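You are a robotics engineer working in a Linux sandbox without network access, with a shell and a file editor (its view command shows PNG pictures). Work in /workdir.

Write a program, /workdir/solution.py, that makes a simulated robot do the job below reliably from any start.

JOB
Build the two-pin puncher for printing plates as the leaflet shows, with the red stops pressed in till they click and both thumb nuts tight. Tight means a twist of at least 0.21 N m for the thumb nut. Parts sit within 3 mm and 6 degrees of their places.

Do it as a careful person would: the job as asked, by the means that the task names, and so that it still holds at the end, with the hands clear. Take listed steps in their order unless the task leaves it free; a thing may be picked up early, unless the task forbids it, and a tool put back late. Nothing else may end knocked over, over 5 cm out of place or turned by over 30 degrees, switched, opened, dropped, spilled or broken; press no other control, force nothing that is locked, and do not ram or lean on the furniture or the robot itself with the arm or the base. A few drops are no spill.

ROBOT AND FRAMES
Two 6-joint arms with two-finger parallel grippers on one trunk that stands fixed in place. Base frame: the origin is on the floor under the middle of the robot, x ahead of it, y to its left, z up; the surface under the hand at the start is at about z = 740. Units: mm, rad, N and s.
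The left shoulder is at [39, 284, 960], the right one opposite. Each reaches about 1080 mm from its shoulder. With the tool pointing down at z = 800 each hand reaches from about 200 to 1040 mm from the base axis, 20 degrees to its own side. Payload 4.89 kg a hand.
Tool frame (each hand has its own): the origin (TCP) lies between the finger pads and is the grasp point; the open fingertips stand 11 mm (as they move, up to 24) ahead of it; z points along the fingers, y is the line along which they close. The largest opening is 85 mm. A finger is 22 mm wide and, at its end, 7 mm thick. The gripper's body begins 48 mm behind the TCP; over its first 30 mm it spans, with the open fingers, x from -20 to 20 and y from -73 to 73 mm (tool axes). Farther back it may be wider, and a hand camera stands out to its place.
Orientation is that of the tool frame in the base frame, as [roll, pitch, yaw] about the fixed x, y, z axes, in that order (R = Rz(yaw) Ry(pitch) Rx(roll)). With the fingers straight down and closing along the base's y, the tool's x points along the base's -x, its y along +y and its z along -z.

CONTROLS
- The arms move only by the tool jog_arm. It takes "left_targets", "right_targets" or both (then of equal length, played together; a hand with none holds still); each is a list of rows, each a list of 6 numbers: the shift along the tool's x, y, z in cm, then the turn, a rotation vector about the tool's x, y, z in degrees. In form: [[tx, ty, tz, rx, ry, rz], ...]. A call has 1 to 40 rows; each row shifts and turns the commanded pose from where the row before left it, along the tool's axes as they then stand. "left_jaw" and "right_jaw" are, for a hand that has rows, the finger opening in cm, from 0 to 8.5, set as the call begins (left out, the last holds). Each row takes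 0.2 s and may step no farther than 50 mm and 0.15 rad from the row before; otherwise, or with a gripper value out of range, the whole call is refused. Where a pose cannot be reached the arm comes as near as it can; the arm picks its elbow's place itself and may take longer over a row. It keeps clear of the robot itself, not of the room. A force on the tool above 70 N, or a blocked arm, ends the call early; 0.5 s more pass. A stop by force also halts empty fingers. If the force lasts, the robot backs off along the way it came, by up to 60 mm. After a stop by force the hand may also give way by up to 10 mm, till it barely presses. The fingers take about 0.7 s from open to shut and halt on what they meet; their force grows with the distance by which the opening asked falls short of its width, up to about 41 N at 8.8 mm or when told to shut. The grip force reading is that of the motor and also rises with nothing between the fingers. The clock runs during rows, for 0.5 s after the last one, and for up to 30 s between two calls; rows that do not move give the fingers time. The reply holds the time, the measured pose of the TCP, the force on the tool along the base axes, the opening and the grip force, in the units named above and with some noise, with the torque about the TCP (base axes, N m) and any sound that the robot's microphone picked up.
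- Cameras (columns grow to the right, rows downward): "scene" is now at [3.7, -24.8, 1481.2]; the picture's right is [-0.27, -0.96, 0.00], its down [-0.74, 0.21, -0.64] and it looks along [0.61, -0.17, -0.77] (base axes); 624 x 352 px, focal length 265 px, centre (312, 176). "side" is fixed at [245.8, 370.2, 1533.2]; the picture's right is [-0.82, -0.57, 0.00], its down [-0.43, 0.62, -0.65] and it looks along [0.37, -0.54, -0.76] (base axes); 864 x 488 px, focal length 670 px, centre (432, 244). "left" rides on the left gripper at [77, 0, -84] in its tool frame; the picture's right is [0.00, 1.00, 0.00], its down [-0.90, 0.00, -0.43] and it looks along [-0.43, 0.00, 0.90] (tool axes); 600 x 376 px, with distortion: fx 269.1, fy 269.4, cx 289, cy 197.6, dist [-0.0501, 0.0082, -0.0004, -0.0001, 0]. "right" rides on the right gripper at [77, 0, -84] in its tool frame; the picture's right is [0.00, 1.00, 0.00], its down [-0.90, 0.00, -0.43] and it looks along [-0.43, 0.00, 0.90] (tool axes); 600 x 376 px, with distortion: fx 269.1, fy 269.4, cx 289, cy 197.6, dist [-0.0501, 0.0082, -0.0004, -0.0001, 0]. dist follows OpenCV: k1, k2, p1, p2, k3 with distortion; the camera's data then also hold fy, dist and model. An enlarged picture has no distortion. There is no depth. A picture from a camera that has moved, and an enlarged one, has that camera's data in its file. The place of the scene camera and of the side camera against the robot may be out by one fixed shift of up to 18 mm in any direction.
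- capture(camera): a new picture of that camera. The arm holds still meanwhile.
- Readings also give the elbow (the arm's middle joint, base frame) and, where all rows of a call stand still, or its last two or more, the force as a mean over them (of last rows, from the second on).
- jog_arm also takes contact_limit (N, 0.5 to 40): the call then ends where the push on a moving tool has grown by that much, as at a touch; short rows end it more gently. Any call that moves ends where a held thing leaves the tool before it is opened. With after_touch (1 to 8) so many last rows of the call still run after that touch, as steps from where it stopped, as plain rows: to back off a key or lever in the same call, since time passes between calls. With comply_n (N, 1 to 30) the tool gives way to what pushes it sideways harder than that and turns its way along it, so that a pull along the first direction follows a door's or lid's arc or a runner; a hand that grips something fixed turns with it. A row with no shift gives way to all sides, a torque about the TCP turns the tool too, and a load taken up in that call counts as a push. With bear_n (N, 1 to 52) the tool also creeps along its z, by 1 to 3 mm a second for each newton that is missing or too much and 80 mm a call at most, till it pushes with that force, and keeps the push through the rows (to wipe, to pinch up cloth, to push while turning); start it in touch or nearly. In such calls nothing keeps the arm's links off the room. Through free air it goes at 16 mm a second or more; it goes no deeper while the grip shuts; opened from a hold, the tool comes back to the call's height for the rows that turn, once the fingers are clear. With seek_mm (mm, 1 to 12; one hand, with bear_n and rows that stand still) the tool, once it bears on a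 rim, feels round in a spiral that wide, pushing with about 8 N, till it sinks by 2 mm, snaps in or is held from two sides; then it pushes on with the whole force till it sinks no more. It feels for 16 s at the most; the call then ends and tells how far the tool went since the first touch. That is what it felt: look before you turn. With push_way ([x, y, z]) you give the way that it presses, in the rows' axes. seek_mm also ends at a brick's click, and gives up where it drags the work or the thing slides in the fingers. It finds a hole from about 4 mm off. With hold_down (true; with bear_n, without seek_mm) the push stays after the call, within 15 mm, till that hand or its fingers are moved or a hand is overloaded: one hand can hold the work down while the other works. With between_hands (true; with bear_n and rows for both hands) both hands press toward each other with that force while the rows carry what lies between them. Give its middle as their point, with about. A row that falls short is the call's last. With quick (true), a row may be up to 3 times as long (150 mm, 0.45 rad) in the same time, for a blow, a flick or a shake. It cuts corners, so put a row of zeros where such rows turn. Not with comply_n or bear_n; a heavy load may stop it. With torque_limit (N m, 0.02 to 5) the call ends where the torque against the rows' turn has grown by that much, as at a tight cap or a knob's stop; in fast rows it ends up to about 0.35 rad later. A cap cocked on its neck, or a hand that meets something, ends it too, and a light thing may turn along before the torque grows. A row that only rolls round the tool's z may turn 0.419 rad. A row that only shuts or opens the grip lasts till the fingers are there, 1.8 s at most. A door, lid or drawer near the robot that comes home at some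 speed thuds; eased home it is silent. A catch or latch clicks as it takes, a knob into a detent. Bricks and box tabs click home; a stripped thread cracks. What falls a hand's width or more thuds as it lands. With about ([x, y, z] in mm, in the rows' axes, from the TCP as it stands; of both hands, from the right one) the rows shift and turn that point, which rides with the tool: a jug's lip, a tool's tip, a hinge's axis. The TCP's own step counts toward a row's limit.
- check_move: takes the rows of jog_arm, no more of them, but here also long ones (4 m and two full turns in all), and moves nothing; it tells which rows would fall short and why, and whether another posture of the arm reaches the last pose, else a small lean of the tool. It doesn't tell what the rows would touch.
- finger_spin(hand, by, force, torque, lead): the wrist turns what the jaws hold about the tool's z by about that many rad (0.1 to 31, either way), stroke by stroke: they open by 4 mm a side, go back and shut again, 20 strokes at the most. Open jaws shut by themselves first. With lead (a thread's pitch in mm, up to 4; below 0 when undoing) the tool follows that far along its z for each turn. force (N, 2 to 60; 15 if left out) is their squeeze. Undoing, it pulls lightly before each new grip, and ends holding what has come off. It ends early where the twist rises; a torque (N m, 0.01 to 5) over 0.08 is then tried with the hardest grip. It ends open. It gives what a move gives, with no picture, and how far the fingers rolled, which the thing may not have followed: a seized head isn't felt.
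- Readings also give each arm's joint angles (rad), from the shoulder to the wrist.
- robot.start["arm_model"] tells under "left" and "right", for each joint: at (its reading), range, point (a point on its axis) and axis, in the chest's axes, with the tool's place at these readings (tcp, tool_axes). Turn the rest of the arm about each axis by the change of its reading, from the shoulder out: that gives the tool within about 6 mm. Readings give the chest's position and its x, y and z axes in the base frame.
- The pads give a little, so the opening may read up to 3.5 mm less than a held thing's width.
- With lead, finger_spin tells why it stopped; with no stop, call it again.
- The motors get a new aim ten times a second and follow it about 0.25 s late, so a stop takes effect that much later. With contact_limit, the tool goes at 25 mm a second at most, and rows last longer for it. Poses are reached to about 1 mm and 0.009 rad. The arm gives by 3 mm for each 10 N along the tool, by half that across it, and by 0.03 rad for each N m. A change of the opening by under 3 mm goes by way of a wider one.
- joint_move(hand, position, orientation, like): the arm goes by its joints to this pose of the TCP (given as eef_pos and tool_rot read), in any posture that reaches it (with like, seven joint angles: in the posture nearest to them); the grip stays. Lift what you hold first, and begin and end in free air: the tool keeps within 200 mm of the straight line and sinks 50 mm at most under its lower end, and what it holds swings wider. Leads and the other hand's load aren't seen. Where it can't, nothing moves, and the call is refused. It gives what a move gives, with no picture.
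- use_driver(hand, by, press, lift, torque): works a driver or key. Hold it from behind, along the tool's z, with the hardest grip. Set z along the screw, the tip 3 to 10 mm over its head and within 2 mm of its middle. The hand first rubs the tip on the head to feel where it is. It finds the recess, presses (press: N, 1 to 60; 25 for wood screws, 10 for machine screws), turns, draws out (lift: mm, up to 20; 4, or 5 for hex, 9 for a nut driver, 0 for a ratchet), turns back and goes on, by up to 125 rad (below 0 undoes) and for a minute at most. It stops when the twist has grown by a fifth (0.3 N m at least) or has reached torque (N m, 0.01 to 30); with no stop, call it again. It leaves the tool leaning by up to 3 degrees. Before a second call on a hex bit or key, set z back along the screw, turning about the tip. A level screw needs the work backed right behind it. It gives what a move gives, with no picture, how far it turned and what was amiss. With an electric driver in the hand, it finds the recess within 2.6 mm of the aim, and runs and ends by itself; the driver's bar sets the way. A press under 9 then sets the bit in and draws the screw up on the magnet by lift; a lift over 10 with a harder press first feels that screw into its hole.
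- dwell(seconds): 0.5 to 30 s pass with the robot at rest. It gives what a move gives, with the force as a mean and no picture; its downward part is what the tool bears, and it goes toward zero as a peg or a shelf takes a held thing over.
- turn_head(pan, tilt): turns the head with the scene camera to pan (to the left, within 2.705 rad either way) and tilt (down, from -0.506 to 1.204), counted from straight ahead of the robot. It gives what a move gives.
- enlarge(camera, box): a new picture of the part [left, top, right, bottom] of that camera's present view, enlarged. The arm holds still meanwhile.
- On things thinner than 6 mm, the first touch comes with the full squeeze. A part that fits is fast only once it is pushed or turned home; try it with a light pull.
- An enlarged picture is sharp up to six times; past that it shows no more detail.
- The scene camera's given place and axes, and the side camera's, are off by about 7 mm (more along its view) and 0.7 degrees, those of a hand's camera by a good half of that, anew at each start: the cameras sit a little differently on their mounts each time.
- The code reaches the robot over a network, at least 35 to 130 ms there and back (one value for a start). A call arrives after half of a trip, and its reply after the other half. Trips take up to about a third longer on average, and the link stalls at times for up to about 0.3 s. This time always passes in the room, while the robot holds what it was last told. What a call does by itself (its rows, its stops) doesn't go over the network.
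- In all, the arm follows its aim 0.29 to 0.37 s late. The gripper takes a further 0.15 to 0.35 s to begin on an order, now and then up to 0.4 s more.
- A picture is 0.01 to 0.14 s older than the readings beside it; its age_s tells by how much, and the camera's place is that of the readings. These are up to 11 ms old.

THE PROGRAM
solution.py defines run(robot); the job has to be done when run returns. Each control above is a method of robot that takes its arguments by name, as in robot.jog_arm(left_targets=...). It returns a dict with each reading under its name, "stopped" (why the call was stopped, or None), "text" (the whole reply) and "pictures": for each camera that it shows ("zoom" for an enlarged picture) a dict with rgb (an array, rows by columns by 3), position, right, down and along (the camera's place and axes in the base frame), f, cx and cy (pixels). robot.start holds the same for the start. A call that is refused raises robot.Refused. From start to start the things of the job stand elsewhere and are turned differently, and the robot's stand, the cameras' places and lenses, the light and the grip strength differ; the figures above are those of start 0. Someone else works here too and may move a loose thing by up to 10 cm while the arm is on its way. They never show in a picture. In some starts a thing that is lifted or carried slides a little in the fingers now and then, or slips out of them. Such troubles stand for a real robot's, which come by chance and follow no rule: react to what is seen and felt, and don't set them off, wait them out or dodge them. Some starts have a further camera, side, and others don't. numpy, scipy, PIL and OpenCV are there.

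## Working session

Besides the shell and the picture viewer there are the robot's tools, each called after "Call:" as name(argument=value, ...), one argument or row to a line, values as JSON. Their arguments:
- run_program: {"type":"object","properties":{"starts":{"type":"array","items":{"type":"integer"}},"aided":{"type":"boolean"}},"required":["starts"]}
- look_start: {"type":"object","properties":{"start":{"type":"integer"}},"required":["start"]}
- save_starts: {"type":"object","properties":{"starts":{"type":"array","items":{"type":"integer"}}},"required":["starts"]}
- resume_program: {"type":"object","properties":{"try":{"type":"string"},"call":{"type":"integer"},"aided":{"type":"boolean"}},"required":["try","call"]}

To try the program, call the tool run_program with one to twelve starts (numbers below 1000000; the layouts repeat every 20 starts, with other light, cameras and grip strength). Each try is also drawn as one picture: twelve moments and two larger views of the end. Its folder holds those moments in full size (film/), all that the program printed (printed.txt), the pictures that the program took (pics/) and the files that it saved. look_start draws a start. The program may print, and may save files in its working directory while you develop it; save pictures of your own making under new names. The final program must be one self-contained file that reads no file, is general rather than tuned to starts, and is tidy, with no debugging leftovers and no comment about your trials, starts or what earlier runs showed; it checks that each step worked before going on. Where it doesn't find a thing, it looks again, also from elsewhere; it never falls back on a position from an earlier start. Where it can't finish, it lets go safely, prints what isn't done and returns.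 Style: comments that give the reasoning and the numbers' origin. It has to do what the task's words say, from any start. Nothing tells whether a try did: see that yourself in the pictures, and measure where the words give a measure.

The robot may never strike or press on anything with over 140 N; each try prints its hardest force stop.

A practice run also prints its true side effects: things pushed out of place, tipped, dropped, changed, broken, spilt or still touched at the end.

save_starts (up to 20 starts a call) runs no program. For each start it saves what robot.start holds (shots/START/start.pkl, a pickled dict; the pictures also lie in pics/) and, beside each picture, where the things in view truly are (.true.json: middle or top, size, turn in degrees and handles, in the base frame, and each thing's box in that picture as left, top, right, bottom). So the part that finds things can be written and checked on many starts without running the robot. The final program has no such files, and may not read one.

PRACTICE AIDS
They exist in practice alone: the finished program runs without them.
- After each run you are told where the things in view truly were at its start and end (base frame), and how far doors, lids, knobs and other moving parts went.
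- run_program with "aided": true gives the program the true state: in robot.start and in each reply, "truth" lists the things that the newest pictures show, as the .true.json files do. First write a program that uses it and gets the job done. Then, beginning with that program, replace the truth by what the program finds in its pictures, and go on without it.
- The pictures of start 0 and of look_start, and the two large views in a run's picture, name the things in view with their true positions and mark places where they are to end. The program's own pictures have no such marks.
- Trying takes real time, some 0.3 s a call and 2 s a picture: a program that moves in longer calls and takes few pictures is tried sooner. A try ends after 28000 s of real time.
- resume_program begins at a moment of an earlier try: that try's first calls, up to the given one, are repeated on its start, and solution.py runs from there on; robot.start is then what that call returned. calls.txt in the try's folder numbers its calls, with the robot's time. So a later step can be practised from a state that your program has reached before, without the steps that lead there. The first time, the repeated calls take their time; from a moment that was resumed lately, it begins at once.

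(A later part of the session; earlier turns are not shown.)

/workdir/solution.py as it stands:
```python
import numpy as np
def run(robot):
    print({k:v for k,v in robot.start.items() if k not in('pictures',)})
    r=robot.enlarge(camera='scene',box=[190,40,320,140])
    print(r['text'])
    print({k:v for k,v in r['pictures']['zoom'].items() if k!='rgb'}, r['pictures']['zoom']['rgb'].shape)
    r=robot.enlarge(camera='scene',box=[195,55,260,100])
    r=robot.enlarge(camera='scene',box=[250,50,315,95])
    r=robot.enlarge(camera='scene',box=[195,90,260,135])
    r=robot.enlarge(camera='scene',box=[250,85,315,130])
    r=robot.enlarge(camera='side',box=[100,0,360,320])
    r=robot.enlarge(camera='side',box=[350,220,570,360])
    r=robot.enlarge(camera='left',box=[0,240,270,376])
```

View /workdir/runs/002_start0/pics/001_zoom.png

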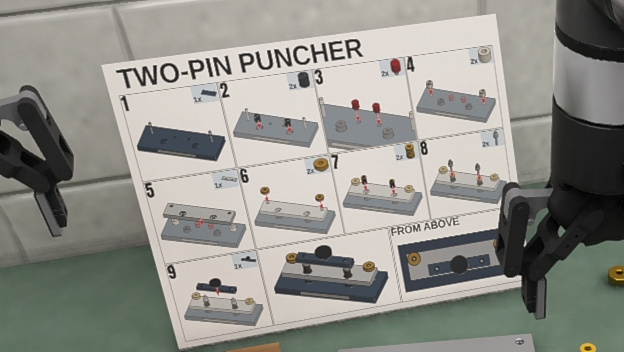

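View /workdir/runs/002_start0/pics/002_zoom.png

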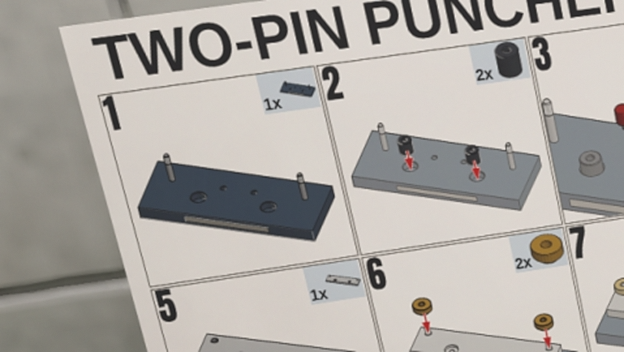

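View /workdir/runs/002_start0/pics/007_zoom.png

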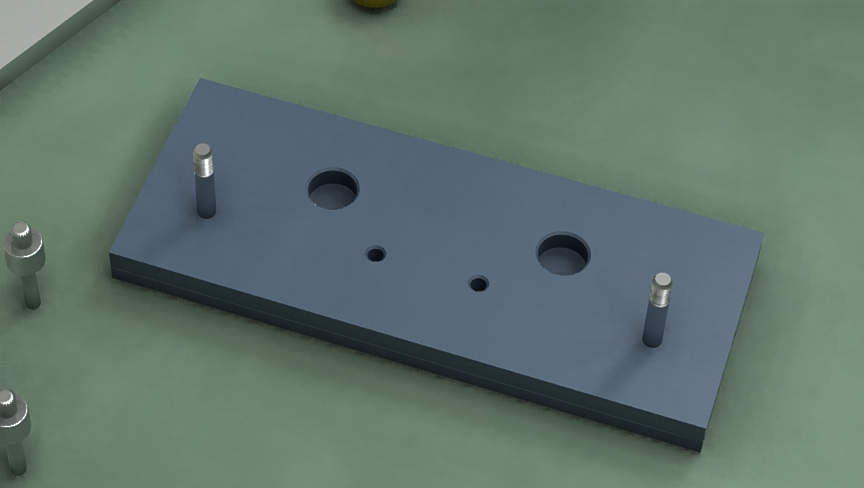

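View /workdir/runs/002_start0/film.png

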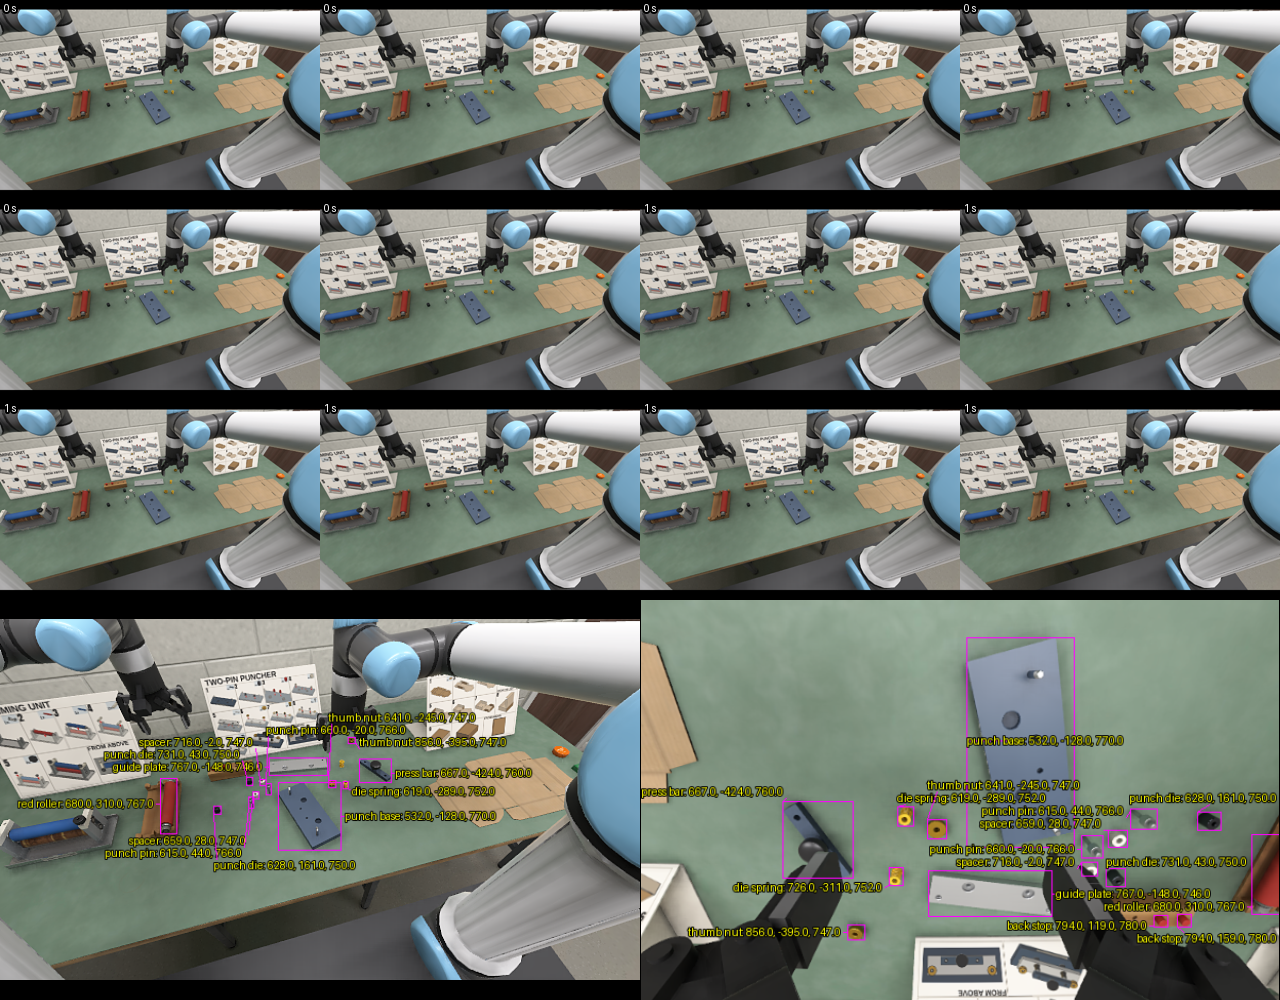

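```bash
cd /workdir; cat > ov.py <<'EOF'
import pickle, json, glob, numpy as np, cv2
ims=[]
for s in range(20):
    d=pickle.load(open(f'shots/{s}/start.pkl','rb'))
    print('=====',s, list(d['pictures']), d['left_eef_pos'], d['left_tool_rot'], d['right_eef_pos'], d['right_tool_rot'], d['head pan, tilt'], d['chest position'], d['chest axes'])
    th={}
    for f in glob.glob(f'shots/{s}/pics/*.true.json'):
        for t in json.load(open(f))['things']:
            th[(t['name'],tuple(t['centre']))]=t
    for k in sorted(th): 
        t=th[k]; print('   ',t['name'],t['centre'],t['size'],t['yaw'],t['tilt'],t['foot_top_z'], {a:b for a,b in t.items() if a not in('name','centre','size','yaw','tilt','foot_top_z','box')} or '')
    ims.append(d['pictures']['scene']['rgb'])
for k in range(0,20,6):
    g=ims[k:k+6]
    while len(g)<6: g.append(np.zeros_like(g[0]))
    cv2.imwrite(f'pics/ov{k}.png',np.vstack([np.hstack(g[i:i+2]) for i in (0,2,4)])[...,::-1])
EOF
python3 ov.py
```

```text
===== 0 ['scene', 'right', 'left', 'side'] [656.2, 191.3, 1065.1] [3.141, 0.0, -3.141] [510.9, -230.4, 1030.2] [3.142, 0.0, -3.141] [-0.269, 0.883] [-0.1, -0.0, 960.0] [[1.0, 0.0, 0.0], [0.0, 1.0, 0.0], [0.0, 0.0, 1.0]]
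    back stop [794.0, 119.0, 780.0] [14.0, 14.0, 21.0] 89.0 0 [770.0, 791.0] 
    back stop [794.0, 159.0, 780.0] [14.0, 14.0, 21.0] 89.0 0 [770.0, 791.0] 
    die spring [619.0, -289.0, 752.0] [18.0, 17.0, 24.0] -77.0 0 [740.0, 764.0] 
    die spring [726.0, -311.0, 752.0] [18.0, 17.0, 24.0] -140.0 0 [740.0, 764.0] 
    guide plate [767.0, -148.0, 746.0] [220.0, 56.0, 13.0] -98.0 0 [740.0, 753.0] 
    press bar [667.0, -424.0, 760.0] [136.0, 40.0, 40.0] -154.0 0 [740.0, 780.0] 
    punch base [532.0, -128.0, 770.0] [250.0, 100.0, 61.0] 15.0 0 [740.0, 801.0] 
    punch die [628.0, 161.0, 750.0] [20.0, 19.0, 21.0] -68.0 0 [740.0, 761.0] 
    punch die [731.0, 43.0, 750.0] [20.0, 19.0, 21.0] -180.0 0 [740.0, 761.0] 
    punch pin [615.0, 44.0, 766.0] [16.0, 16.0, 52.0] -152.0 0 [740.0, 792.0] 
    punch pin [660.0, -20.0, 766.0] [16.0, 16.0, 52.0] 144.0 0 [740.0, 792.0] 
    red roller [680.0, 310.0, 767.0] [222.0, 36.0, 36.0] 0.0 0 [749.0, 785.0] 
    spacer [659.0, 28.0, 747.0] [21.0, 20.0, 15.0] -75.0 0 [740.0, 755.0] 
    spacer [716.0, -2.0, 747.0] [21.0, 20.0, 15.0] -149.0 0 [740.0, 755.0] 
    thumb nut [641.0, -245.0, 747.0] [28.0, 27.0, 14.0] -177.0 0 [740.0, 754.0] 
    thumb nut [856.0, -395.0, 747.0] [28.0, 27.0, 14.0] 153.0 0 [740.0, 754.0] 
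===== 1 ['scene', 'right', 'left', 'side'] [577.0, 226.6, 1074.9] [-3.141, 0.0, 3.141] [671.3, -415.6, 1000.1] [3.141, 0.0, -3.142] [0.003, 0.92] [-0.1, 0.1, 959.7] [[1.0, 0.0, 0.0], [0.0, 1.0, 0.0], [0.0, 0.0, 1.0]]
    back stop [678.0, 281.0, 780.0] [14.0, 14.0, 21.0] 122.0 0 [770.0, 791.0] 
    back stop [700.0, 247.0, 780.0] [14.0, 14.0, 21.0] 122.0 0 [770.0, 791.0] 
    die spring [641.0, -293.0, 752.0] [18.0, 17.0, 24.0] -179.0 0 [740.0, 764.0] 
    die spring [799.0, -419.0, 752.0] [18.0, 17.0, 24.0] -59.0 0 [740.0, 764.0] 
    guide plate [782.0, -83.0, 746.0] [220.0, 56.0, 13.0] -79.0 0 [740.0, 753.0] 
    pin block [710.0, 230.0, 759.0] [160.0, 40.0, 38.0] -58.0 0 [740.0, 778.0] 
    press bar [749.0, -401.0, 760.0] [136.0, 40.0, 40.0] -90.0 0 [740.0, 780.0] 
    punch base [520.0, -67.0, 770.0] [250.0, 100.0, 61.0] 24.0 0 [740.0, 801.0] 
    punch die [473.0, 217.0, 750.0] [20.0, 19.0, 21.0] -68.0 0 [740.0, 761.0] 
    punch die [597.0, 78.0, 750.0] [20.0, 19.0, 21.0] -21.0 0 [740.0, 761.0] 
    punch pin [688.0, 17.0, 766.0] [16.0, 16.0, 52.0] -65.0 0 [740.0, 792.0] 
    punch pin [771.0, 112.0, 766.0] [16.0, 16.0, 52.0] -94.0 0 [740.0, 792.0] 
    spacer [502.0, 83.0, 747.0] [21.0, 20.0, 15.0] -126.0 0 [740.0, 755.0] 
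    spacer [687.0, -165.0, 747.0] [21.0, 20.0, 15.0] 38.0 0 [740.0, 755.0] 
    thumb nut [467.0, -384.0, 747.0] [28.0, 27.0, 14.0] -53.0 0 [740.0, 754.0] 
    thumb nut [517.0, -261.0, 747.0] [28.0, 27.0, 14.0] -139.0 0 [740.0, 754.0] 
===== 2 ['scene', 'right', 'left', 'side'] [523.6, 200.0, 1057.3] [-3.141, 0.0, -3.142] [584.3, -158.2, 1082.1] [3.141, 0.0, -3.141] [-0.262, 0.965] [-0.2, -0.0, 960.0] [[1.0, 0.0, 0.0], [0.0, 1.0, 0.0], [0.0, 0.0, 1.0]]
    back stop [709.0, 136.0, 780.0] [14.0, 14.0, 21.0] 85.0 0 [770.0, 791.0] 
    back stop [712.0, 176.0, 780.0] [14.0, 14.0, 21.0] 85.0 0 [770.0, 791.0] 
    die spring [541.0, -358.0, 752.0] [18.0, 17.0, 24.0] -129.0 0 [740.0, 764.0] 
    die spring [748.0, -106.0, 752.0] [18.0, 17.0, 24.0] 145.0 0 [740.0, 764.0] 
    guide plate [670.0, -130.0, 746.0] [220.0, 56.0, 13.0] -88.0 0 [740.0, 753.0] 
    press bar [440.0, -360.0, 760.0] [136.0, 40.0, 40.0] 108.0 0 [740.0, 780.0] 
    punch base [496.0, -40.0, 770.0] [250.0, 100.0, 61.0] -137.0 0 [740.0, 801.0] 
    punch die [645.0, 141.0, 750.0] [20.0, 19.0, 21.0] 128.0 0 [740.0, 761.0] 
    punch die [646.0, 224.0, 750.0] [20.0, 19.0, 21.0] 121.0 0 [740.0, 761.0] 
    punch pin [604.0, 143.0, 766.0] [16.0, 16.0, 52.0] 39.0 0 [740.0, 792.0] 
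    punch pin [784.0, 135.0, 766.0] [16.0, 16.0, 52.0] -149.0 0 [740.0, 792.0] 
    red roller [630.0, 310.0, 767.0] [222.0, 36.0, 36.0] 0.0 0 [749.0, 785.0] 
    spacer [405.0, 118.0, 747.0] [21.0, 20.0, 15.0] 106.0 0 [740.0, 755.0] 
    spacer [735.0, 4.0, 747.0] [21.0, 20.0, 15.0] -126.0 0 [740.0, 755.0] 
    thumb nut [527.0, -196.0, 747.0] [28.0, 27.0, 14.0] 31.0 0 [740.0, 754.0] 
    thumb nut [585.0, -201.0, 747.0] [28.0, 27.0, 14.0] 118.0 0 [740.0, 754.0] 
===== 3 ['scene', 'right', 'left', 'side'] [648.5, 271.6, 1046.9] [-3.142, 0.0, 3.142] [522.4, -203.3, 1079.9] [-3.142, 0.0, 3.141] [0.038, 0.885] [-0.0, 0.2, 960.1] [[1.0, 0.0, 0.0], [0.0, 1.0, 0.0], [0.0, 0.0, 1.0]]
    back stop [770.0, 259.0, 780.0] [14.0, 14.0, 21.0] 96.0 0 [770.0, 791.0] 
    back stop [774.0, 219.0, 780.0] [14.0, 14.0, 21.0] 96.0 0 [770.0, 791.0] 
    die spring [506.0, -56.0, 752.0] [18.0, 17.0, 24.0] 179.0 0 [740.0, 764.0] 
    die spring [532.0, -182.0, 752.0] [18.0, 17.0, 24.0] 96.0 0 [740.0, 764.0] 
    guide plate [789.0, -10.0, 746.0] [220.0, 56.0, 13.0] 92.0 0 [740.0, 753.0] 
    press bar [806.0, -315.0, 760.0] [136.0, 40.0, 40.0] 81.0 0 [740.0, 780.0] 
    punch base [620.0, -40.0, 770.0] [250.0, 100.0, 61.0] -90.0 0 [740.0, 801.0] 
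    punch die [645.0, 121.0, 750.0] [20.0, 19.0, 21.0] -12.0 0 [740.0, 761.0] 
    punch die [669.0, 226.0, 750.0] [20.0, 19.0, 21.0] 173.0 0 [740.0, 761.0] 
    punch pin [415.0, 177.0, 766.0] [16.0, 16.0, 52.0] 162.0 0 [740.0, 792.0] 
    punch pin [701.0, 6.0, 766.0] [16.0, 16.0, 52.0] 136.0 0 [740.0, 792.0] 
    red roller [680.0, 360.0, 767.0] [222.0, 36.0, 36.0] 0.0 0 [749.0, 785.0] 
    spacer [600.0, 203.0, 747.0] [21.0, 20.0, 15.0] 41.0 0 [740.0, 755.0] 
    spacer [682.0, 267.0, 747.0] [21.0, 20.0, 15.0] 151.0 0 [740.0, 755.0] 
    thumb nut [608.0, -224.0, 747.0] [28.0, 27.0, 14.0] 144.0 0 [740.0, 754.0] 
    thumb nut [724.0, -249.0, 747.0] [28.0, 27.0, 14.0] -157.0 0 [740.0, 754.0] 
===== 4 ['scene', 'right', 'left', 'side'] [555.1, 78.0, 1021.7] [-3.141, 0.0, 3.141] [461.5, -447.1, 1016.1] [-3.141, 0.0, 3.142] [-0.25, 0.929] [-0.1, 0.0, 959.9] [[1.0, 0.0004, 0.0], [-0.0004, 1.0, 0.0], [0.0, 0.0, 1.0]]
    back stop [705.0, 61.0, 780.0] [14.0, 14.0, 21.0] 87.0 0 [770.0, 791.0] 
    back stop [707.0, 101.0, 780.0] [14.0, 14.0, 21.0] 87.0 0 [770.0, 791.0] 
    die spring [633.0, -103.0, 752.0] [18.0, 17.0, 24.0] -17.0 0 [740.0, 764.0] 
    die spring [696.0, -309.0, 752.0] [18.0, 17.0, 24.0] 166.0 0 [740.0, 764.0] 
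    guide plate [513.0, -91.0, 746.0] [220.0, 56.0, 13.0] -61.0 0 [740.0, 753.0] 
    pin block [704.0, 41.0, 759.0] [160.0, 40.0, 38.0] -93.0 0 [740.0, 778.0] 
    press bar [701.0, -467.0, 760.0] [136.0, 40.0, 40.0] -7.0 0 [740.0, 780.0] 
    punch base [445.0, -433.0, 770.0] [250.0, 100.0, 61.0] 168.0 0 [740.0, 801.0] 
    punch die [547.0, 155.0, 750.0] [20.0, 19.0, 21.0] -16.0 0 [740.0, 761.0] 
    punch die [811.0, 143.0, 750.0] [20.0, 19.0, 21.0] -94.0 0 [740.0, 761.0] 
    punch pin [639.0, 56.0, 766.0] [16.0, 16.0, 52.0] -61.0 0 [740.0, 792.0] 
    punch pin [745.0, -101.0, 766.0] [16.0, 16.0, 52.0] 37.0 0 [740.0, 792.0] 
    spacer [389.0, 169.0, 747.0] [21.0, 20.0, 15.0] -43.0 0 [740.0, 755.0] 
    spacer [640.0, -188.0, 747.0] [21.0, 20.0, 15.0] -61.0 0 [740.0, 755.0] 
    thumb nut [435.0, -291.0, 747.0] [28.0, 27.0, 14.0] -7.0 0 [740.0, 754.0] 
    thumb nut [639.0, -372.0, 747.0] [28.0, 27.0, 14.0] 89.0 0 [740.0, 754.0] 
===== 5 ['scene', 'right', 'left', 'side'] [622.4, 376.4, 1064.0] [3.142, 0.0, -3.141] [542.1, -142.6, 1026.1] [3.141, 0.0, 3.141] [-0.04, 0.927] [-0.1, 0.1, 959.9] [[1.0, 0.0, 0.0], [0.0, 1.0, 0.0], [0.0, 0.0, 1.0]]
    back stop [813.0, 346.0, 780.0] [14.0, 14.0, 21.0] 93.0 0 [770.0, 791.0] 
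    back stop [815.0, 306.0, 780.0] [14.0, 14.0, 21.0] 93.0 0 [770.0, 791.0] 
    die spring [549.0, -3.0, 752.0] [18.0, 17.0, 24.0] 123.0 0 [740.0, 764.0] 
    die spring [636.0, -249.0, 752.0] [18.0, 17.0, 24.0] -111.0 0 [740.0, 764.0] 
    guide plate [818.0, 75.0, 746.0] [220.0, 56.0, 13.0] 84.0 0 [740.0, 753.0] 
    press bar [754.0, -186.0, 760.0] [136.0, 40.0, 40.0] 76.0 0 [740.0, 780.0] 
    punch base [538.0, 166.0, 770.0] [250.0, 100.0, 61.0] -152.0 0 [740.0, 801.0] 
    punch die [733.0, 224.0, 750.0] [20.0, 19.0, 21.0] -9.0 0 [740.0, 761.0] 
    punch die [749.0, 147.0, 750.0] [20.0, 19.0, 21.0] -146.0 0 [740.0, 761.0] 
    punch pin [680.0, 305.0, 766.0] [16.0, 16.0, 52.0] 48.0 0 [740.0, 792.0] 
    punch pin [700.0, 344.0, 766.0] [16.0, 16.0, 52.0] -87.0 0 [740.0, 792.0] 
    red roller [730.0, 460.0, 767.0] [222.0, 36.0, 36.0] 0.0 0 [749.0, 785.0] 
    spacer [696.0, -53.0, 747.0] [21.0, 20.0, 15.0] -159.0 0 [740.0, 755.0] 
    spacer [732.0, 284.0, 747.0] [21.0, 20.0, 15.0] 155.0 0 [740.0, 755.0] 
    thumb nut [534.0, -101.0, 747.0] [28.0, 27.0, 14.0] -9.0 0 [740.0, 754.0] 
    thumb nut [648.0, -29.0, 747.0] [28.0, 27.0, 14.0] 174.0 0 [740.0, 754.0] 
===== 6 ['scene', 'right', 'left', 'side'] [524.6, 408.6, 1047.4] [3.142, 0.0, -3.142] [546.2, -124.9, 1087.2] [3.14, 0.0, -3.141] [-0.154, 0.895] [0.1, 0.1, 960.1] [[1.0, 0.0004, 0.0], [-0.0004, 1.0, 0.0], [0.0, 0.0, 1.0]]
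    back stop [829.0, 313.0, 780.0] [14.0, 14.0, 21.0] 103.0 0 [770.0, 791.0] 
    back stop [838.0, 274.0, 780.0] [14.0, 14.0, 21.0] 103.0 0 [770.0, 791.0] 
    die spring [745.0, -158.0, 752.0] [18.0, 17.0, 24.0] -159.0 0 [740.0, 764.0] 
    die spring [802.0, -178.0, 752.0] [18.0, 17.0, 24.0] 120.0 0 [740.0, 764.0] 
    guide plate [818.0, 28.0, 746.0] [220.0, 56.0, 13.0] 68.0 0 [740.0, 753.0] 
    knurled knob [653.0, 605.0, 849.0] [28.0, 27.0, 18.0] -90.0 0 [840.0, 858.0] 
    press bar [531.0, -314.0, 760.0] [136.0, 40.0, 40.0] -171.0 0 [740.0, 780.0] 
    punch base [670.0, 10.0, 770.0] [250.0, 100.0, 61.0] -90.0 0 [740.0, 801.0] 
    punch die [651.0, 232.0, 750.0] [20.0, 19.0, 21.0] 23.0 0 [740.0, 761.0] 
    punch die [697.0, 318.0, 750.0] [20.0, 19.0, 21.0] -56.0 0 [740.0, 761.0] 
    punch pin [709.0, 206.0, 766.0] [16.0, 16.0, 52.0] 164.0 0 [740.0, 792.0] 
    punch pin [764.0, 250.0, 766.0] [16.0, 16.0, 52.0] 109.0 0 [740.0, 792.0] 
    spacer [465.0, 233.0, 747.0] [21.0, 20.0, 15.0] 149.0 0 [740.0, 755.0] 
    spacer [946.0, 335.0, 747.0] [21.0, 20.0, 15.0] -149.0 0 [740.0, 755.0] 
    thumb nut [582.0, -59.0, 747.0] [28.0, 27.0, 14.0] -158.0 0 [740.0, 754.0] 
    thumb nut [682.0, -171.0, 747.0] [28.0, 27.0, 14.0] 16.0 0 [740.0, 754.0] 
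===== 7 ['scene', 'right', 'left', 'side'] [615.7, 279.3, 1003.8] [3.141, 0.0, -3.14] [603.4, -312.0, 1067.9] [-3.141, 0.0, -3.142] [-0.051, 0.853] [-0.1, -0.0, 959.9] [[1.0, 0.0004, 0.0], [-0.0004, 1.0, 0.0], [0.0, 0.0, 1.0]]
    back stop [848.0, 247.0, 780.0] [14.0, 14.0, 21.0] 67.0 0 [770.0, 791.0] 
    back stop [864.0, 284.0, 780.0] [14.0, 14.0, 21.0] 67.0 0 [770.0, 791.0] 
    die spring [464.0, -207.0, 752.0] [18.0, 17.0, 24.0] -119.0 0 [740.0, 764.0] 
    die spring [885.0, -61.0, 752.0] [18.0, 17.0, 24.0] 80.0 0 [740.0, 764.0] 
    guide plate [823.0, -57.0, 746.0] [220.0, 56.0, 13.0] -91.0 0 [740.0, 753.0] 
    press bar [806.0, -380.0, 760.0] [136.0, 40.0, 40.0] -168.0 0 [740.0, 780.0] 
    punch base [610.0, -13.0, 770.0] [250.0, 100.0, 61.0] 103.0 0 [740.0, 801.0] 
    punch die [666.0, 244.0, 750.0] [20.0, 19.0, 21.0] 112.0 0 [740.0, 761.0] 
    punch die [728.0, 50.0, 750.0] [20.0, 19.0, 21.0] 54.0 0 [740.0, 761.0] 
    punch pin [617.0, 273.0, 766.0] [16.0, 16.0, 52.0] -64.0 0 [740.0, 792.0] 
    punch pin [833.0, 90.0, 766.0] [16.0, 16.0, 52.0] 178.0 0 [740.0, 792.0] 
    red roller [730.0, 360.0, 767.0] [222.0, 36.0, 36.0] 0.0 0 [749.0, 785.0] 
    spacer [670.0, -176.0, 747.0] [21.0, 20.0, 15.0] -164.0 0 [740.0, 755.0] 
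    spacer [764.0, -21.0, 747.0] [21.0, 20.0, 15.0] -169.0 0 [740.0, 755.0] 
    thumb nut [555.0, -302.0, 747.0] [28.0, 27.0, 14.0] 83.0 0 [740.0, 754.0] 
    thumb nut [704.0, -225.0, 747.0] [28.0, 27.0, 14.0] -63.0 0 [740.0, 754.0] 
===== 8 ['scene', 'right', 'left', 'side'] [504.3, 244.8, 1085.8] [-3.141, 0.0, -3.141] [605.0, -155.8, 1074.0] [-3.141, 0.0, 3.142] [0.086, 0.824] [-0.0, -0.1, 960.0] [[1.0, 0.0, 0.0], [0.0, 1.0, 0.0], [0.0, 0.0, 1.0]]
    back stop [831.0, 367.0, 780.0] [14.0, 14.0, 21.0] 118.0 0 [770.0, 791.0] 
    back stop [849.0, 332.0, 780.0] [14.0, 14.0, 21.0] 118.0 0 [770.0, 791.0] Traceback (most recent call last):
  File "/workdir/ov.py", line 11, in <module>
    t=th[k]; print('   ',t['name'],t['centre'],t['size'],t['yaw'],t['tilt'],t['foot_top_z'], {a:b for a,b in t.items() if a not in('name','centre','size','yaw','tilt','foot_top_z','box')} or '')
                                               ~^^^^^^^^
KeyError: 'size'
```

```bash
cd /workdir; cat > ov.py <<'EOF'
import pickle, json, glob, numpy as np, cv2
ims=[]
for s in range(20):
    d=pickle.load(open(f'shots/{s}/start.pkl','rb'))
    th={}
    for f in glob.glob(f'shots/{s}/pics/*.true.json'):
        for t in json.load(open(f))['things']:
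            th[(t['name'],tuple(t.get('centre',(0,0,0))))]=t
    if s>=8:
      print('=====',s, list(d['pictures']), np.round(d['left_eef_pos']), np.round(d['right_eef_pos']), d['head pan, tilt'], d['chest position'])
      print('; '.join(f"{t['name']} {int(t['centre'][0])},{int(t['centre'][1])}"+(f" y{t['yaw']:.0f}" if t['size'][0]>50 else '')+(f" tilt{t['tilt']}" if t['tilt'] else '') + (f" z{t['foot_top_z']}" if t['foot_top_z'][0] not in (740,770) else '') if 'size' in t else str(t) for k,t in sorted(th.items())))
    ims.append(d['pictures']['scene']['rgb'])
for k in range(0,20,6):
    g=ims[k:k+6]
    while len(g)<6: g.append(np.zeros_like(g[0]))
    cv2.imwrite(f'pics/ov{k}.png',np.vstack([np.hstack(g[i:i+2]) for i in (0,2,4)])[...,::-1])
EOF
python3 ov.py
```

```text
===== 8 ['scene', 'right', 'left', 'side'] [ 504.  245. 1086.] [ 605. -156. 1074.] [0.086, 0.824] [-0.0, -0.1, 960.0]
back stop 831,367; back stop 849,332; {'name': 'brown box lid flap', 'centre': [570.0, -449.0, 741.0], 'handles': [[570.0, -433.0, 741.0]], 'moves': 'turns', 'axis': [1.0, 0.0, 0.0], 'pivot': [570.0, -472.0, 741.0], 'now': 0.0, 'shut_open': [90.0, 0.0]}; die spring 512,-36; die spring 806,5; guide plate 869,9 y-89; press bar 841,-222 y120; punch base 720,60 y-90; punch die 612,70; punch die 628,27; punch pin 801,166; punch pin 809,71; spacer 695,256; spacer 847,194; thumb nut 590,-21; thumb nut 757,-179
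===== 9 ['scene', 'right', 'left', 'side'] [632. 227. 996.] [ 527. -277. 1049.] [-0.312, 0.857] [-0.1, 0.1, 960.0]
back stop 706,138; back stop 706,178; die spring 628,-470; die spring 733,-50; guide plate 769,-196 y-119; press bar 718,-529 y98; punch base 620,-140 y-90; punch die 625,140; punch die 797,22; punch pin 530,91; punch pin 769,85; red roller 680,260 y0 z[749.0, 785.0]; spacer 478,6; spacer 509,-75; thumb nut 500,-154; thumb nut 575,-444
===== 10 ['scene', 'right', 'left', 'side'] [ 540.  150. 1024.] [ 596. -362.  998.] [-0.328, 0.756] [0.0, -0.1, 959.8]
back stop 698,108; back stop 707,147; die spring 442,-129; die spring 561,-338; guide plate 722,-125 y-84; pin block 693,89 y-104; press bar 639,-474 y-33; punch base 570,-90 y-90; punch die 445,-192; punch die 503,67; punch pin 760,239; punch pin 788,-100; spacer 411,70; spacer 651,-84; thumb nut 378,-179; thumb nut 464,-37
===== 11 ['scene', 'right', 'left', 'side'] [ 639.  192. 1052.] [ 534. -347. 1076.] [-0.126, 0.84] [0.2, 0.0, 959.9]
back stop 760,129; back stop 762,169; die spring 528,-165; die spring 543,-288; guide plate 769,-100 y83; press bar 793,-358 y7; punch base 620,-90 y-90; punch die 605,159; punch die 696,-179; punch pin 514,75; punch pin 704,121; red roller 680,310 y0 z[749.0, 785.0]; spacer 521,35; spacer 872,224; thumb nut 463,-117; thumb nut 648,-374
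===== 12 ['scene', 'right', 'left', 'side'] [ 530.  182. 1060.] [ 628. -379. 1050.] [-0.496, 0.747] [0.0, -0.1, 960.1]
back stop 715,208; back stop 735,173; die spring 425,-343; die spring 524,-122; guide plate 741,-140 y-81; press bar 715,-424 y-139; punch base 620,-90 y-90; punch die 416,63; punch die 507,-172; punch pin 571,197; punch pin 645,145; red roller 680,310 y0 z[749.0, 785.0]; spacer 519,-41; spacer 629,213; thumb nut 544,-250; thumb nut 585,-365
===== 13 ['scene', 'right', 'left', 'side'] [ 586.  226. 1028.] [ 673. -256. 1066.] [0.077, 0.888] [-0.0, 0.1, 960.1]
back stop 788,348; back stop 790,308; die spring 430,-52; die spring 642,2; guide plate 770,65 y-103; pin block 791,288 y-87; press bar 787,-223 y-77; punch base 628,-201 y-104; punch die 499,43; punch die 584,308; punch pin 654,275; punch pin 881,284; spacer 481,209; spacer 608,112; thumb nut 418,-198; thumb nut 570,-15
===== 14 ['scene', 'right', 'left', 'side'] [ 548.  116. 1035.] [ 546. -288. 1002.] [-0.147, 0.867] [0.0, 0.1, 960.0]
back stop 817,91; back stop 823,131; die spring 584,-109; die spring 740,-42; guide plate 768,-235 y57; press bar 874,-484 y148; punch base 536,-346 y-37; punch die 682,-90; punch die 746,58; punch pin 507,77; punch pin 701,95; red roller 730,260 y0 z[749.0, 785.0]; spacer 707,156; spacer 886,84; thumb nut 576,24; thumb nut 718,-426
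===== 15 ['scene', 'right', 'left', 'side'] [ 566.  302. 1030.] [ 583. -220. 1079.] [-0.204, 0.939] [-0.1, -0.2, 960.0]
back stop 713,149; back stop 714,189; die spring 412,-157; die spring 756,-324; guide plate 741,-119 y-92; press bar 391,-384 y150; punch base 591,-11 y104; punch die 374,227; punch die 702,265; punch pin 448,140; punch pin 550,204; red roller 630,360 y0 z[749.0, 785.0]; spacer 450,-78; spacer 582,303; thumb nut 562,-185; thumb nut 566,-260
===== 16 ['scene', 'right', 'left', 'side'] [ 504.  245. 1086.] [ 612. -223. 1067.] [-0.206, 0.969] [-0.1, -0.1, 960.0]
back stop 779,221; back stop 791,183; die spring 569,-373; die spring 619,-423; guide plate 679,-108 y-87; press bar 507,-373 y-89; punch base 434,-172 y25; punch die 616,-98; punch die 707,61; punch pin 650,234; punch pin 708,119; red roller 630,310 y0 z[749.0, 785.0]; spacer 394,131; spacer 482,189; thumb nut 510,59; thumb nut 705,-293
===== 17 ['scene', 'right', 'left', 'side'] [ 678.  273. 1044.] [ 624. -297. 1077.] [-0.054, 0.81] [0.1, -0.2, 960.1]
back stop 876,175; back stop 878,135; die spring 661,-296; die spring 793,-169; guide plate 902,-118 y-91; press bar 860,-449 y127; punch base 668,-118 y-82; punch die 690,249; punch die 797,-7; punch pin 756,244; punch pin 792,79; red roller 780,310 y0 z[749.0, 785.0]; spacer 816,-58; spacer 932,204; thumb nut 561,-249; thumb nut 610,-355
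===== 18 ['scene', 'right', 'left', 'side'] [ 551.  274. 1048.] [ 615. -322. 1076.] [-0.34, 0.785] [-0.2, 0.0, 960.0]
back stop 701,181; back stop 705,221; die spring 307,-327; die spring 649,-7; guide plate 753,-85 y-87; press bar 807,-430 y0; punch base 532,-178 y172; punch die 559,-82; punch die 850,161; punch pin 487,108; punch pin 580,110; red roller 630,310 y0 z[749.0, 785.0]; spacer 458,-6; spacer 559,212; thumb nut 542,34; thumb nut 728,-326
===== 19 ['scene', 'right', 'left', 'side'] [ 604.  202. 1077.] [ 511. -230. 1086.] [-0.216, 0.93] [-0.0, -0.0, 959.9]
back stop 710,182; back stop 711,222; die spring 502,-289; die spring 582,-223; guide plate 709,-158 y-90; press bar 788,-447 y144; punch base 456,-31 y-29; punch die 698,-3; punch die 815,203; punch pin 598,134; punch pin 629,-75; red roller 630,310 y0 z[749.0, 785.0]; spacer 534,106; spacer 599,246; thumb nut 514,-404; thumb nut 662,-338
```

View /workdir/pics/ov0.png

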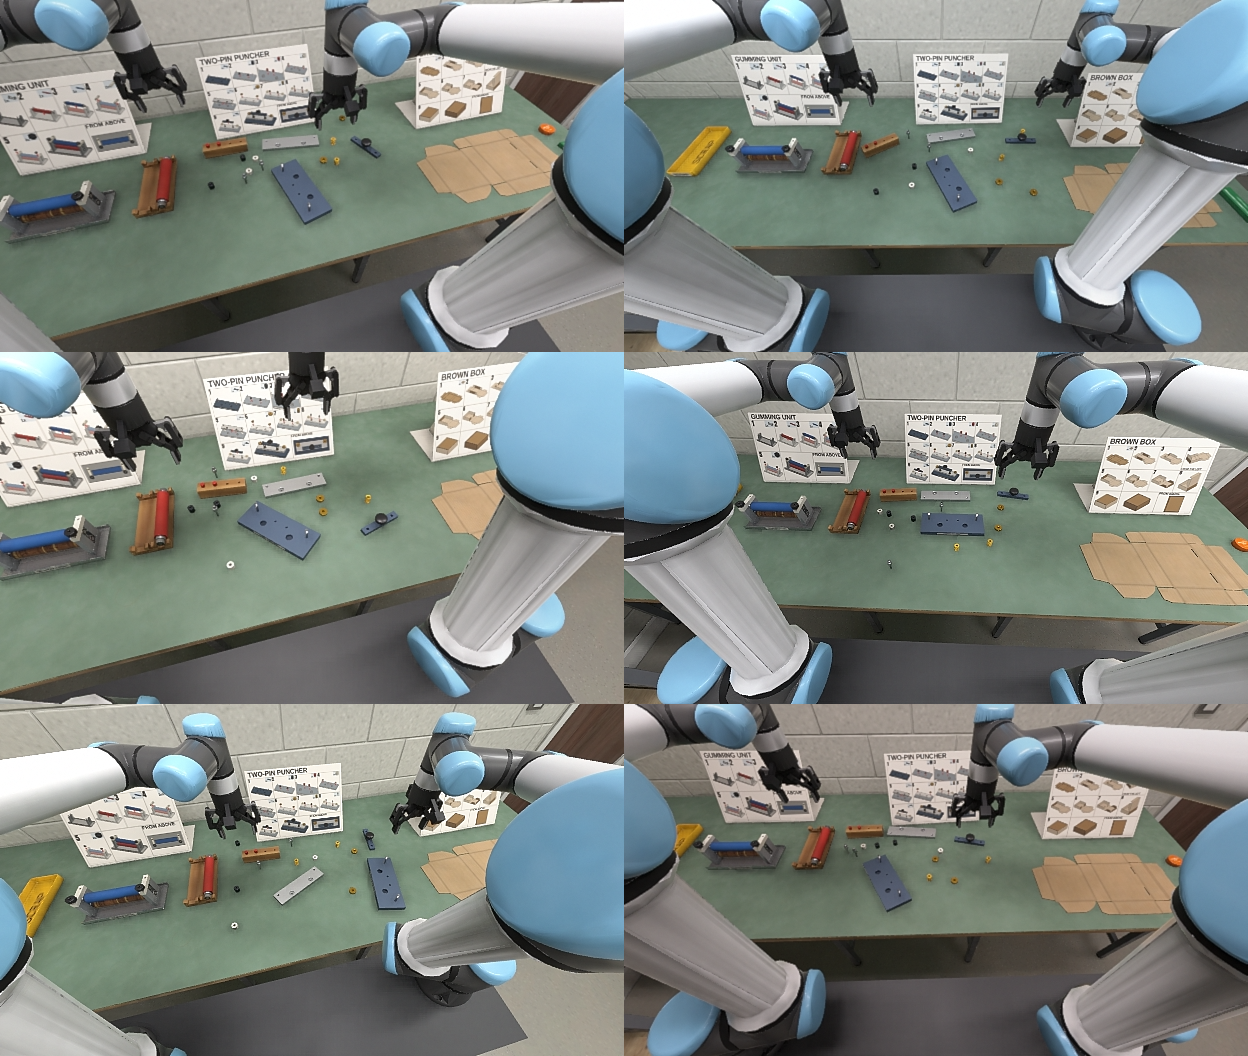

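View /workdir/pics/ov6.png

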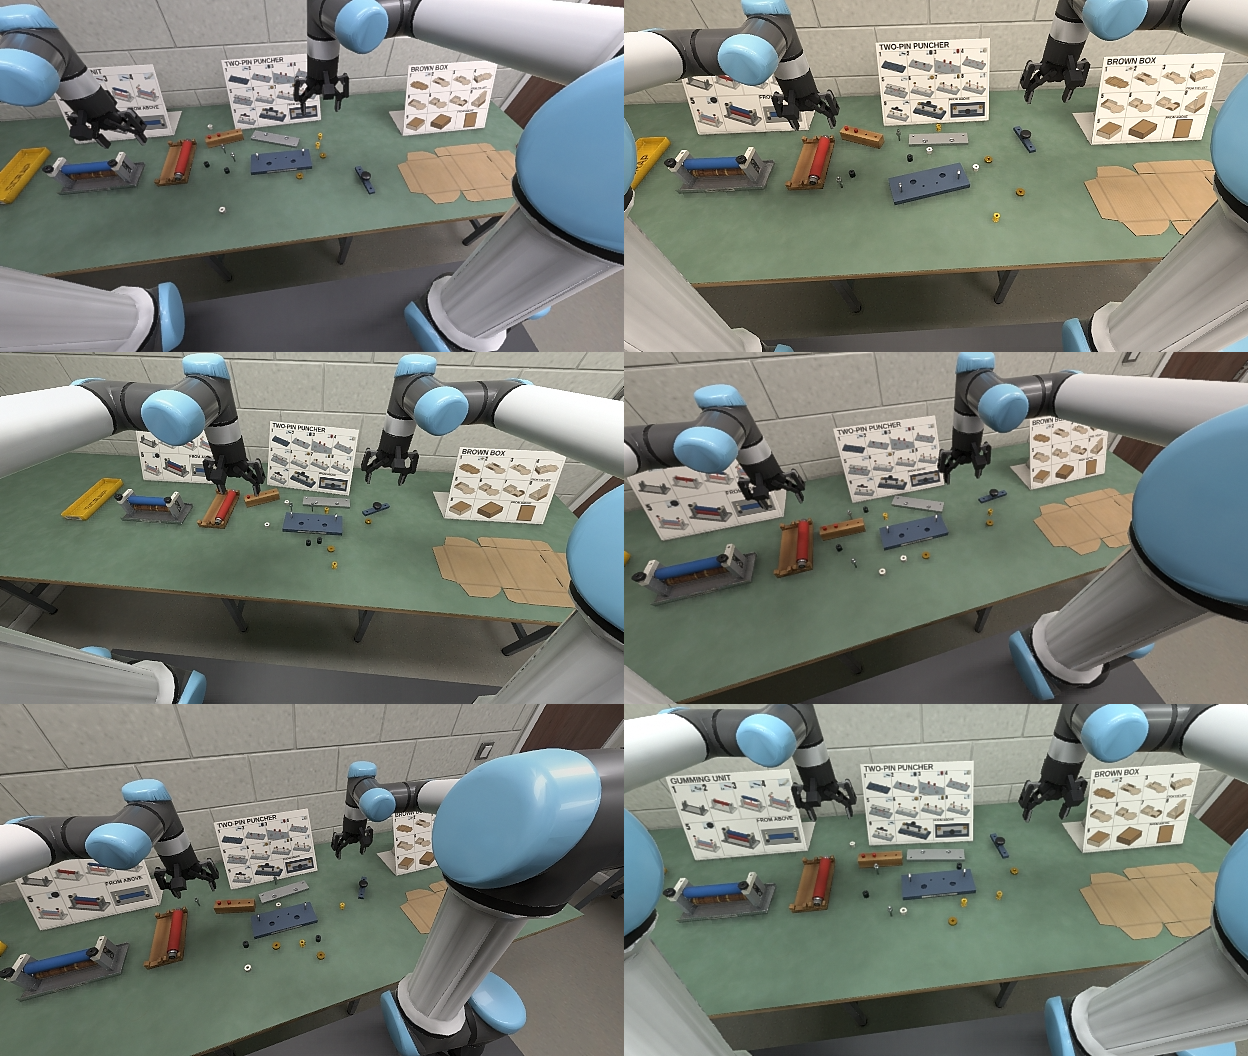

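View /workdir/pics/ov12.png

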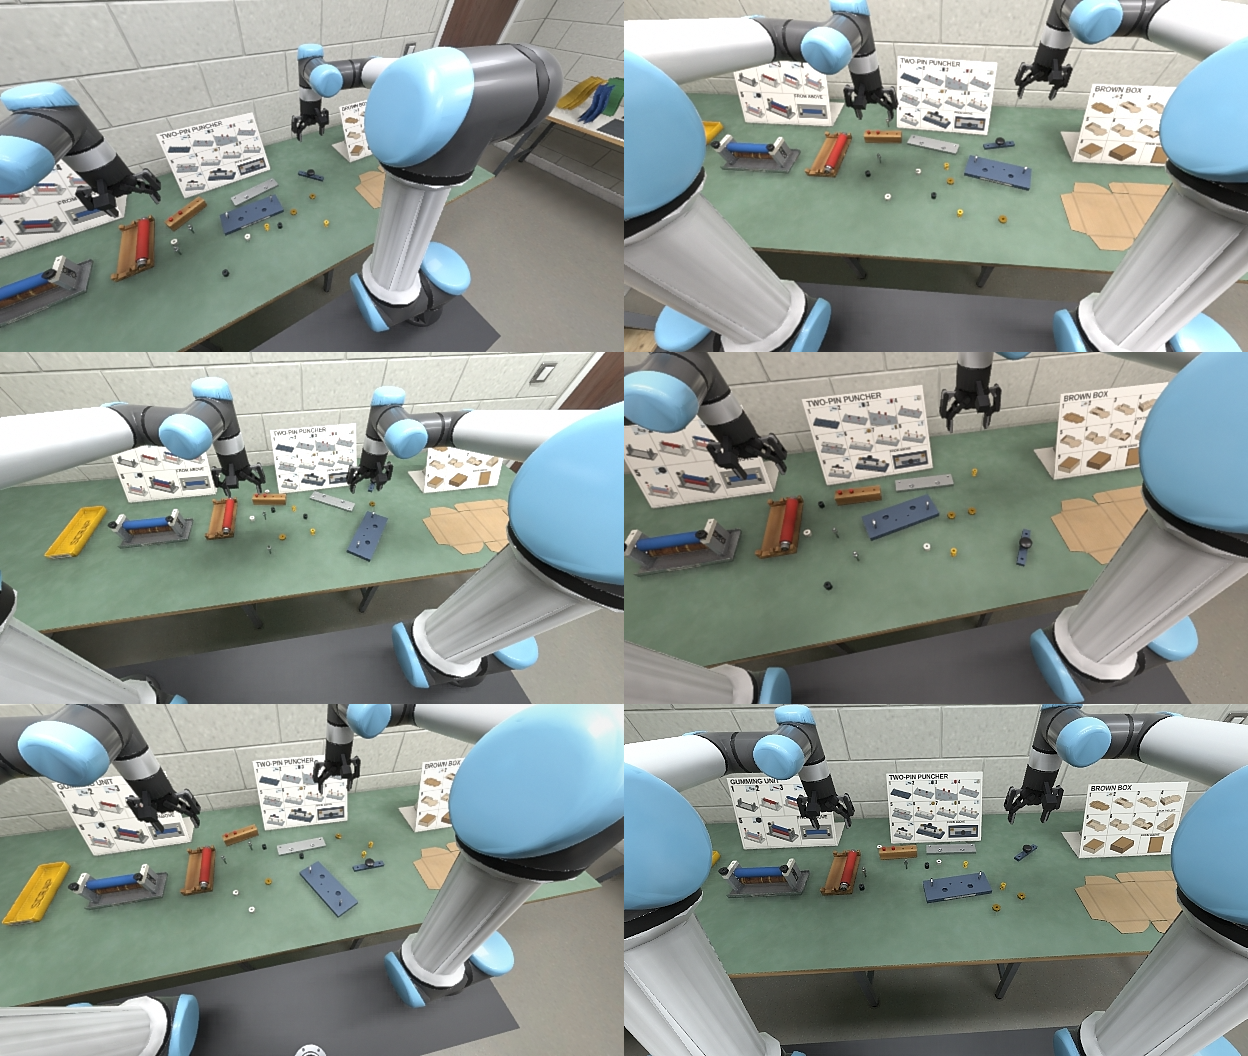

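```bash
mkdir -p /workdir/dev; cd /workdir; cat > dev/base.py <<'EOF'
import numpy as np, cv2, pickle, time, os
from scipy.spatial.transform import Rotation as Rot
np.set_printoptions(precision=2, suppress=True, linewidth=200)
def down(yaw=0.0, tilt=0.0):
    R=Rot.from_euler('z',yaw).as_matrix()@np.diag([-1.,1,-1])
    return R@Rot.from_euler('y',tilt).as_matrix()
class Bot:
    def __init__(s,robot):
        s.r=robot; s.last=robot.start; s.log=[]
        s.cmd={h:s.pose(h) for h in('left','right')}
    def pose(s,h):
        return np.array(s.last[h+'_eef_pos'],float), Rot.from_euler('xyz',s.last[h+'_tool_rot']).as_matrix()
    def rows(s,h,p,R,step=45,ang=0.14,n=None):
        p0,R0=s.cmd[h]; p=np.array(p,float)
        rv=Rot.from_matrix(R0.T@R).as_rotvec()
        n=n or max(1,int(np.ceil(np.linalg.norm(p-p0)/step)),int(np.ceil(np.linalg.norm(rv)/ang)))
        out=[];Rc=R0
        for i in range(n):
            out.append([*map(float,Rc.T@(p-p0)/n/10),*map(float,np.degrees(rv/n))]); Rc=Rc@Rot.from_rotvec(rv/n).as_matrix()
        return out
    def move(s,h,p,R=None,jaw=None,still=0,step=45,ang=0.14,**kw):
        R=s.cmd[h][1] if R is None else R
        rows=s.rows(h,p,R,step,ang)+[[0]*6]*still
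        if jaw is not None: kw[h+'_jaw']=jaw/10
        while rows:
            s.last=s.r.jog_arm(**{h+'_targets':rows[:40]},**kw); rows=rows[40:]
            if s.last['stopped']: break
        s.cmd[h]=(np.array(p,float),R)
        q,Q=s.pose(h)
        print('move',h,np.array(p,float),'err',q-p,np.degrees(Rot.from_matrix(Q@R.T).as_rotvec()),'F',s.last[h+'_contact_force'],'w',s.last[h+'_grip_width'],s.last[h+'_finger_force'],'stop',s.last['stopped'],list(s.last.get('pictures',{})))
        if s.last['stopped']: s.cmd[h]=(q,Q); print(s.last['text'])
        return s.last
    def keep(s,r,k,h,tag):
        pic=r['pictures'][k]; s.log.append(dict(pic=pic,hand=h,pose=s.pose(h) if h in s.cmd else None,tag=tag)); return pic
    def cap(s,h,tag=''):
        r=s.r.capture(camera=h); return s.keep(r,h,h,tag)
    def zoom(s,h,box,tag=''):
        r=s.r.enlarge(camera=h,box=[int(round(b)) for b in box]); return s.keep(r,'zoom',h,tag)
    def px(s,h,P):
        p,R=s.pose(h); t=R.T@(np.array(P,float)-p)-[77,0,-84]
        a=np.radians(25.5); z=t@[-np.sin(a),0,np.cos(a)]
        return np.array([289+269*t[1]/z,197.6+269*(t@[-np.cos(a),0,-np.sin(a)])/z])
    def zoom_at(s,h,P,w=100,tag=''):
        c=s.px(h,P); hh=w*376/600
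        x=min(max(c[0]-w/2,0),600-w); y=min(max(c[1]-hh/2,0),376-hh)
        return s.zoom(h,[x,y,x+w,y+hh],tag)
    def aim(s,h,P,dist,yaw,tilt=0):
        R=down(yaw,tilt); a=np.radians(25.5)
        p=np.array(P,float)-R@(np.array([77,0,-84])+dist*np.array([-np.sin(a),0,np.cos(a)]))
        return s.move(h,p,R,still=2)
    def save(s,name='log.pkl'): pickle.dump(s.log,open(name,'wb'))
EOF
cat > dev/e1.py <<'EOF'
def run(robot):
    b=Bot(robot); print(os.getcwd(), os.path.exists('/workdir/dev'))
    b.move('right',[510,-450,1050])
    b.move('left',[600,-50,1080],down(0))
    b.move('left',[660,-110,1050],down(0,-0.55),still=2)
    print(b.last['text'])
    t=time.time(); b.cap('left'); print(time.time()-t)
    for x in (130,230,330):
        for y in (40,120,200):
            b.zoom('left',[x,y,x+150,y+94])
    b.save()
EOF
cat dev/base.py dev/e1.py > solution.py
```

```text
(no output)
```

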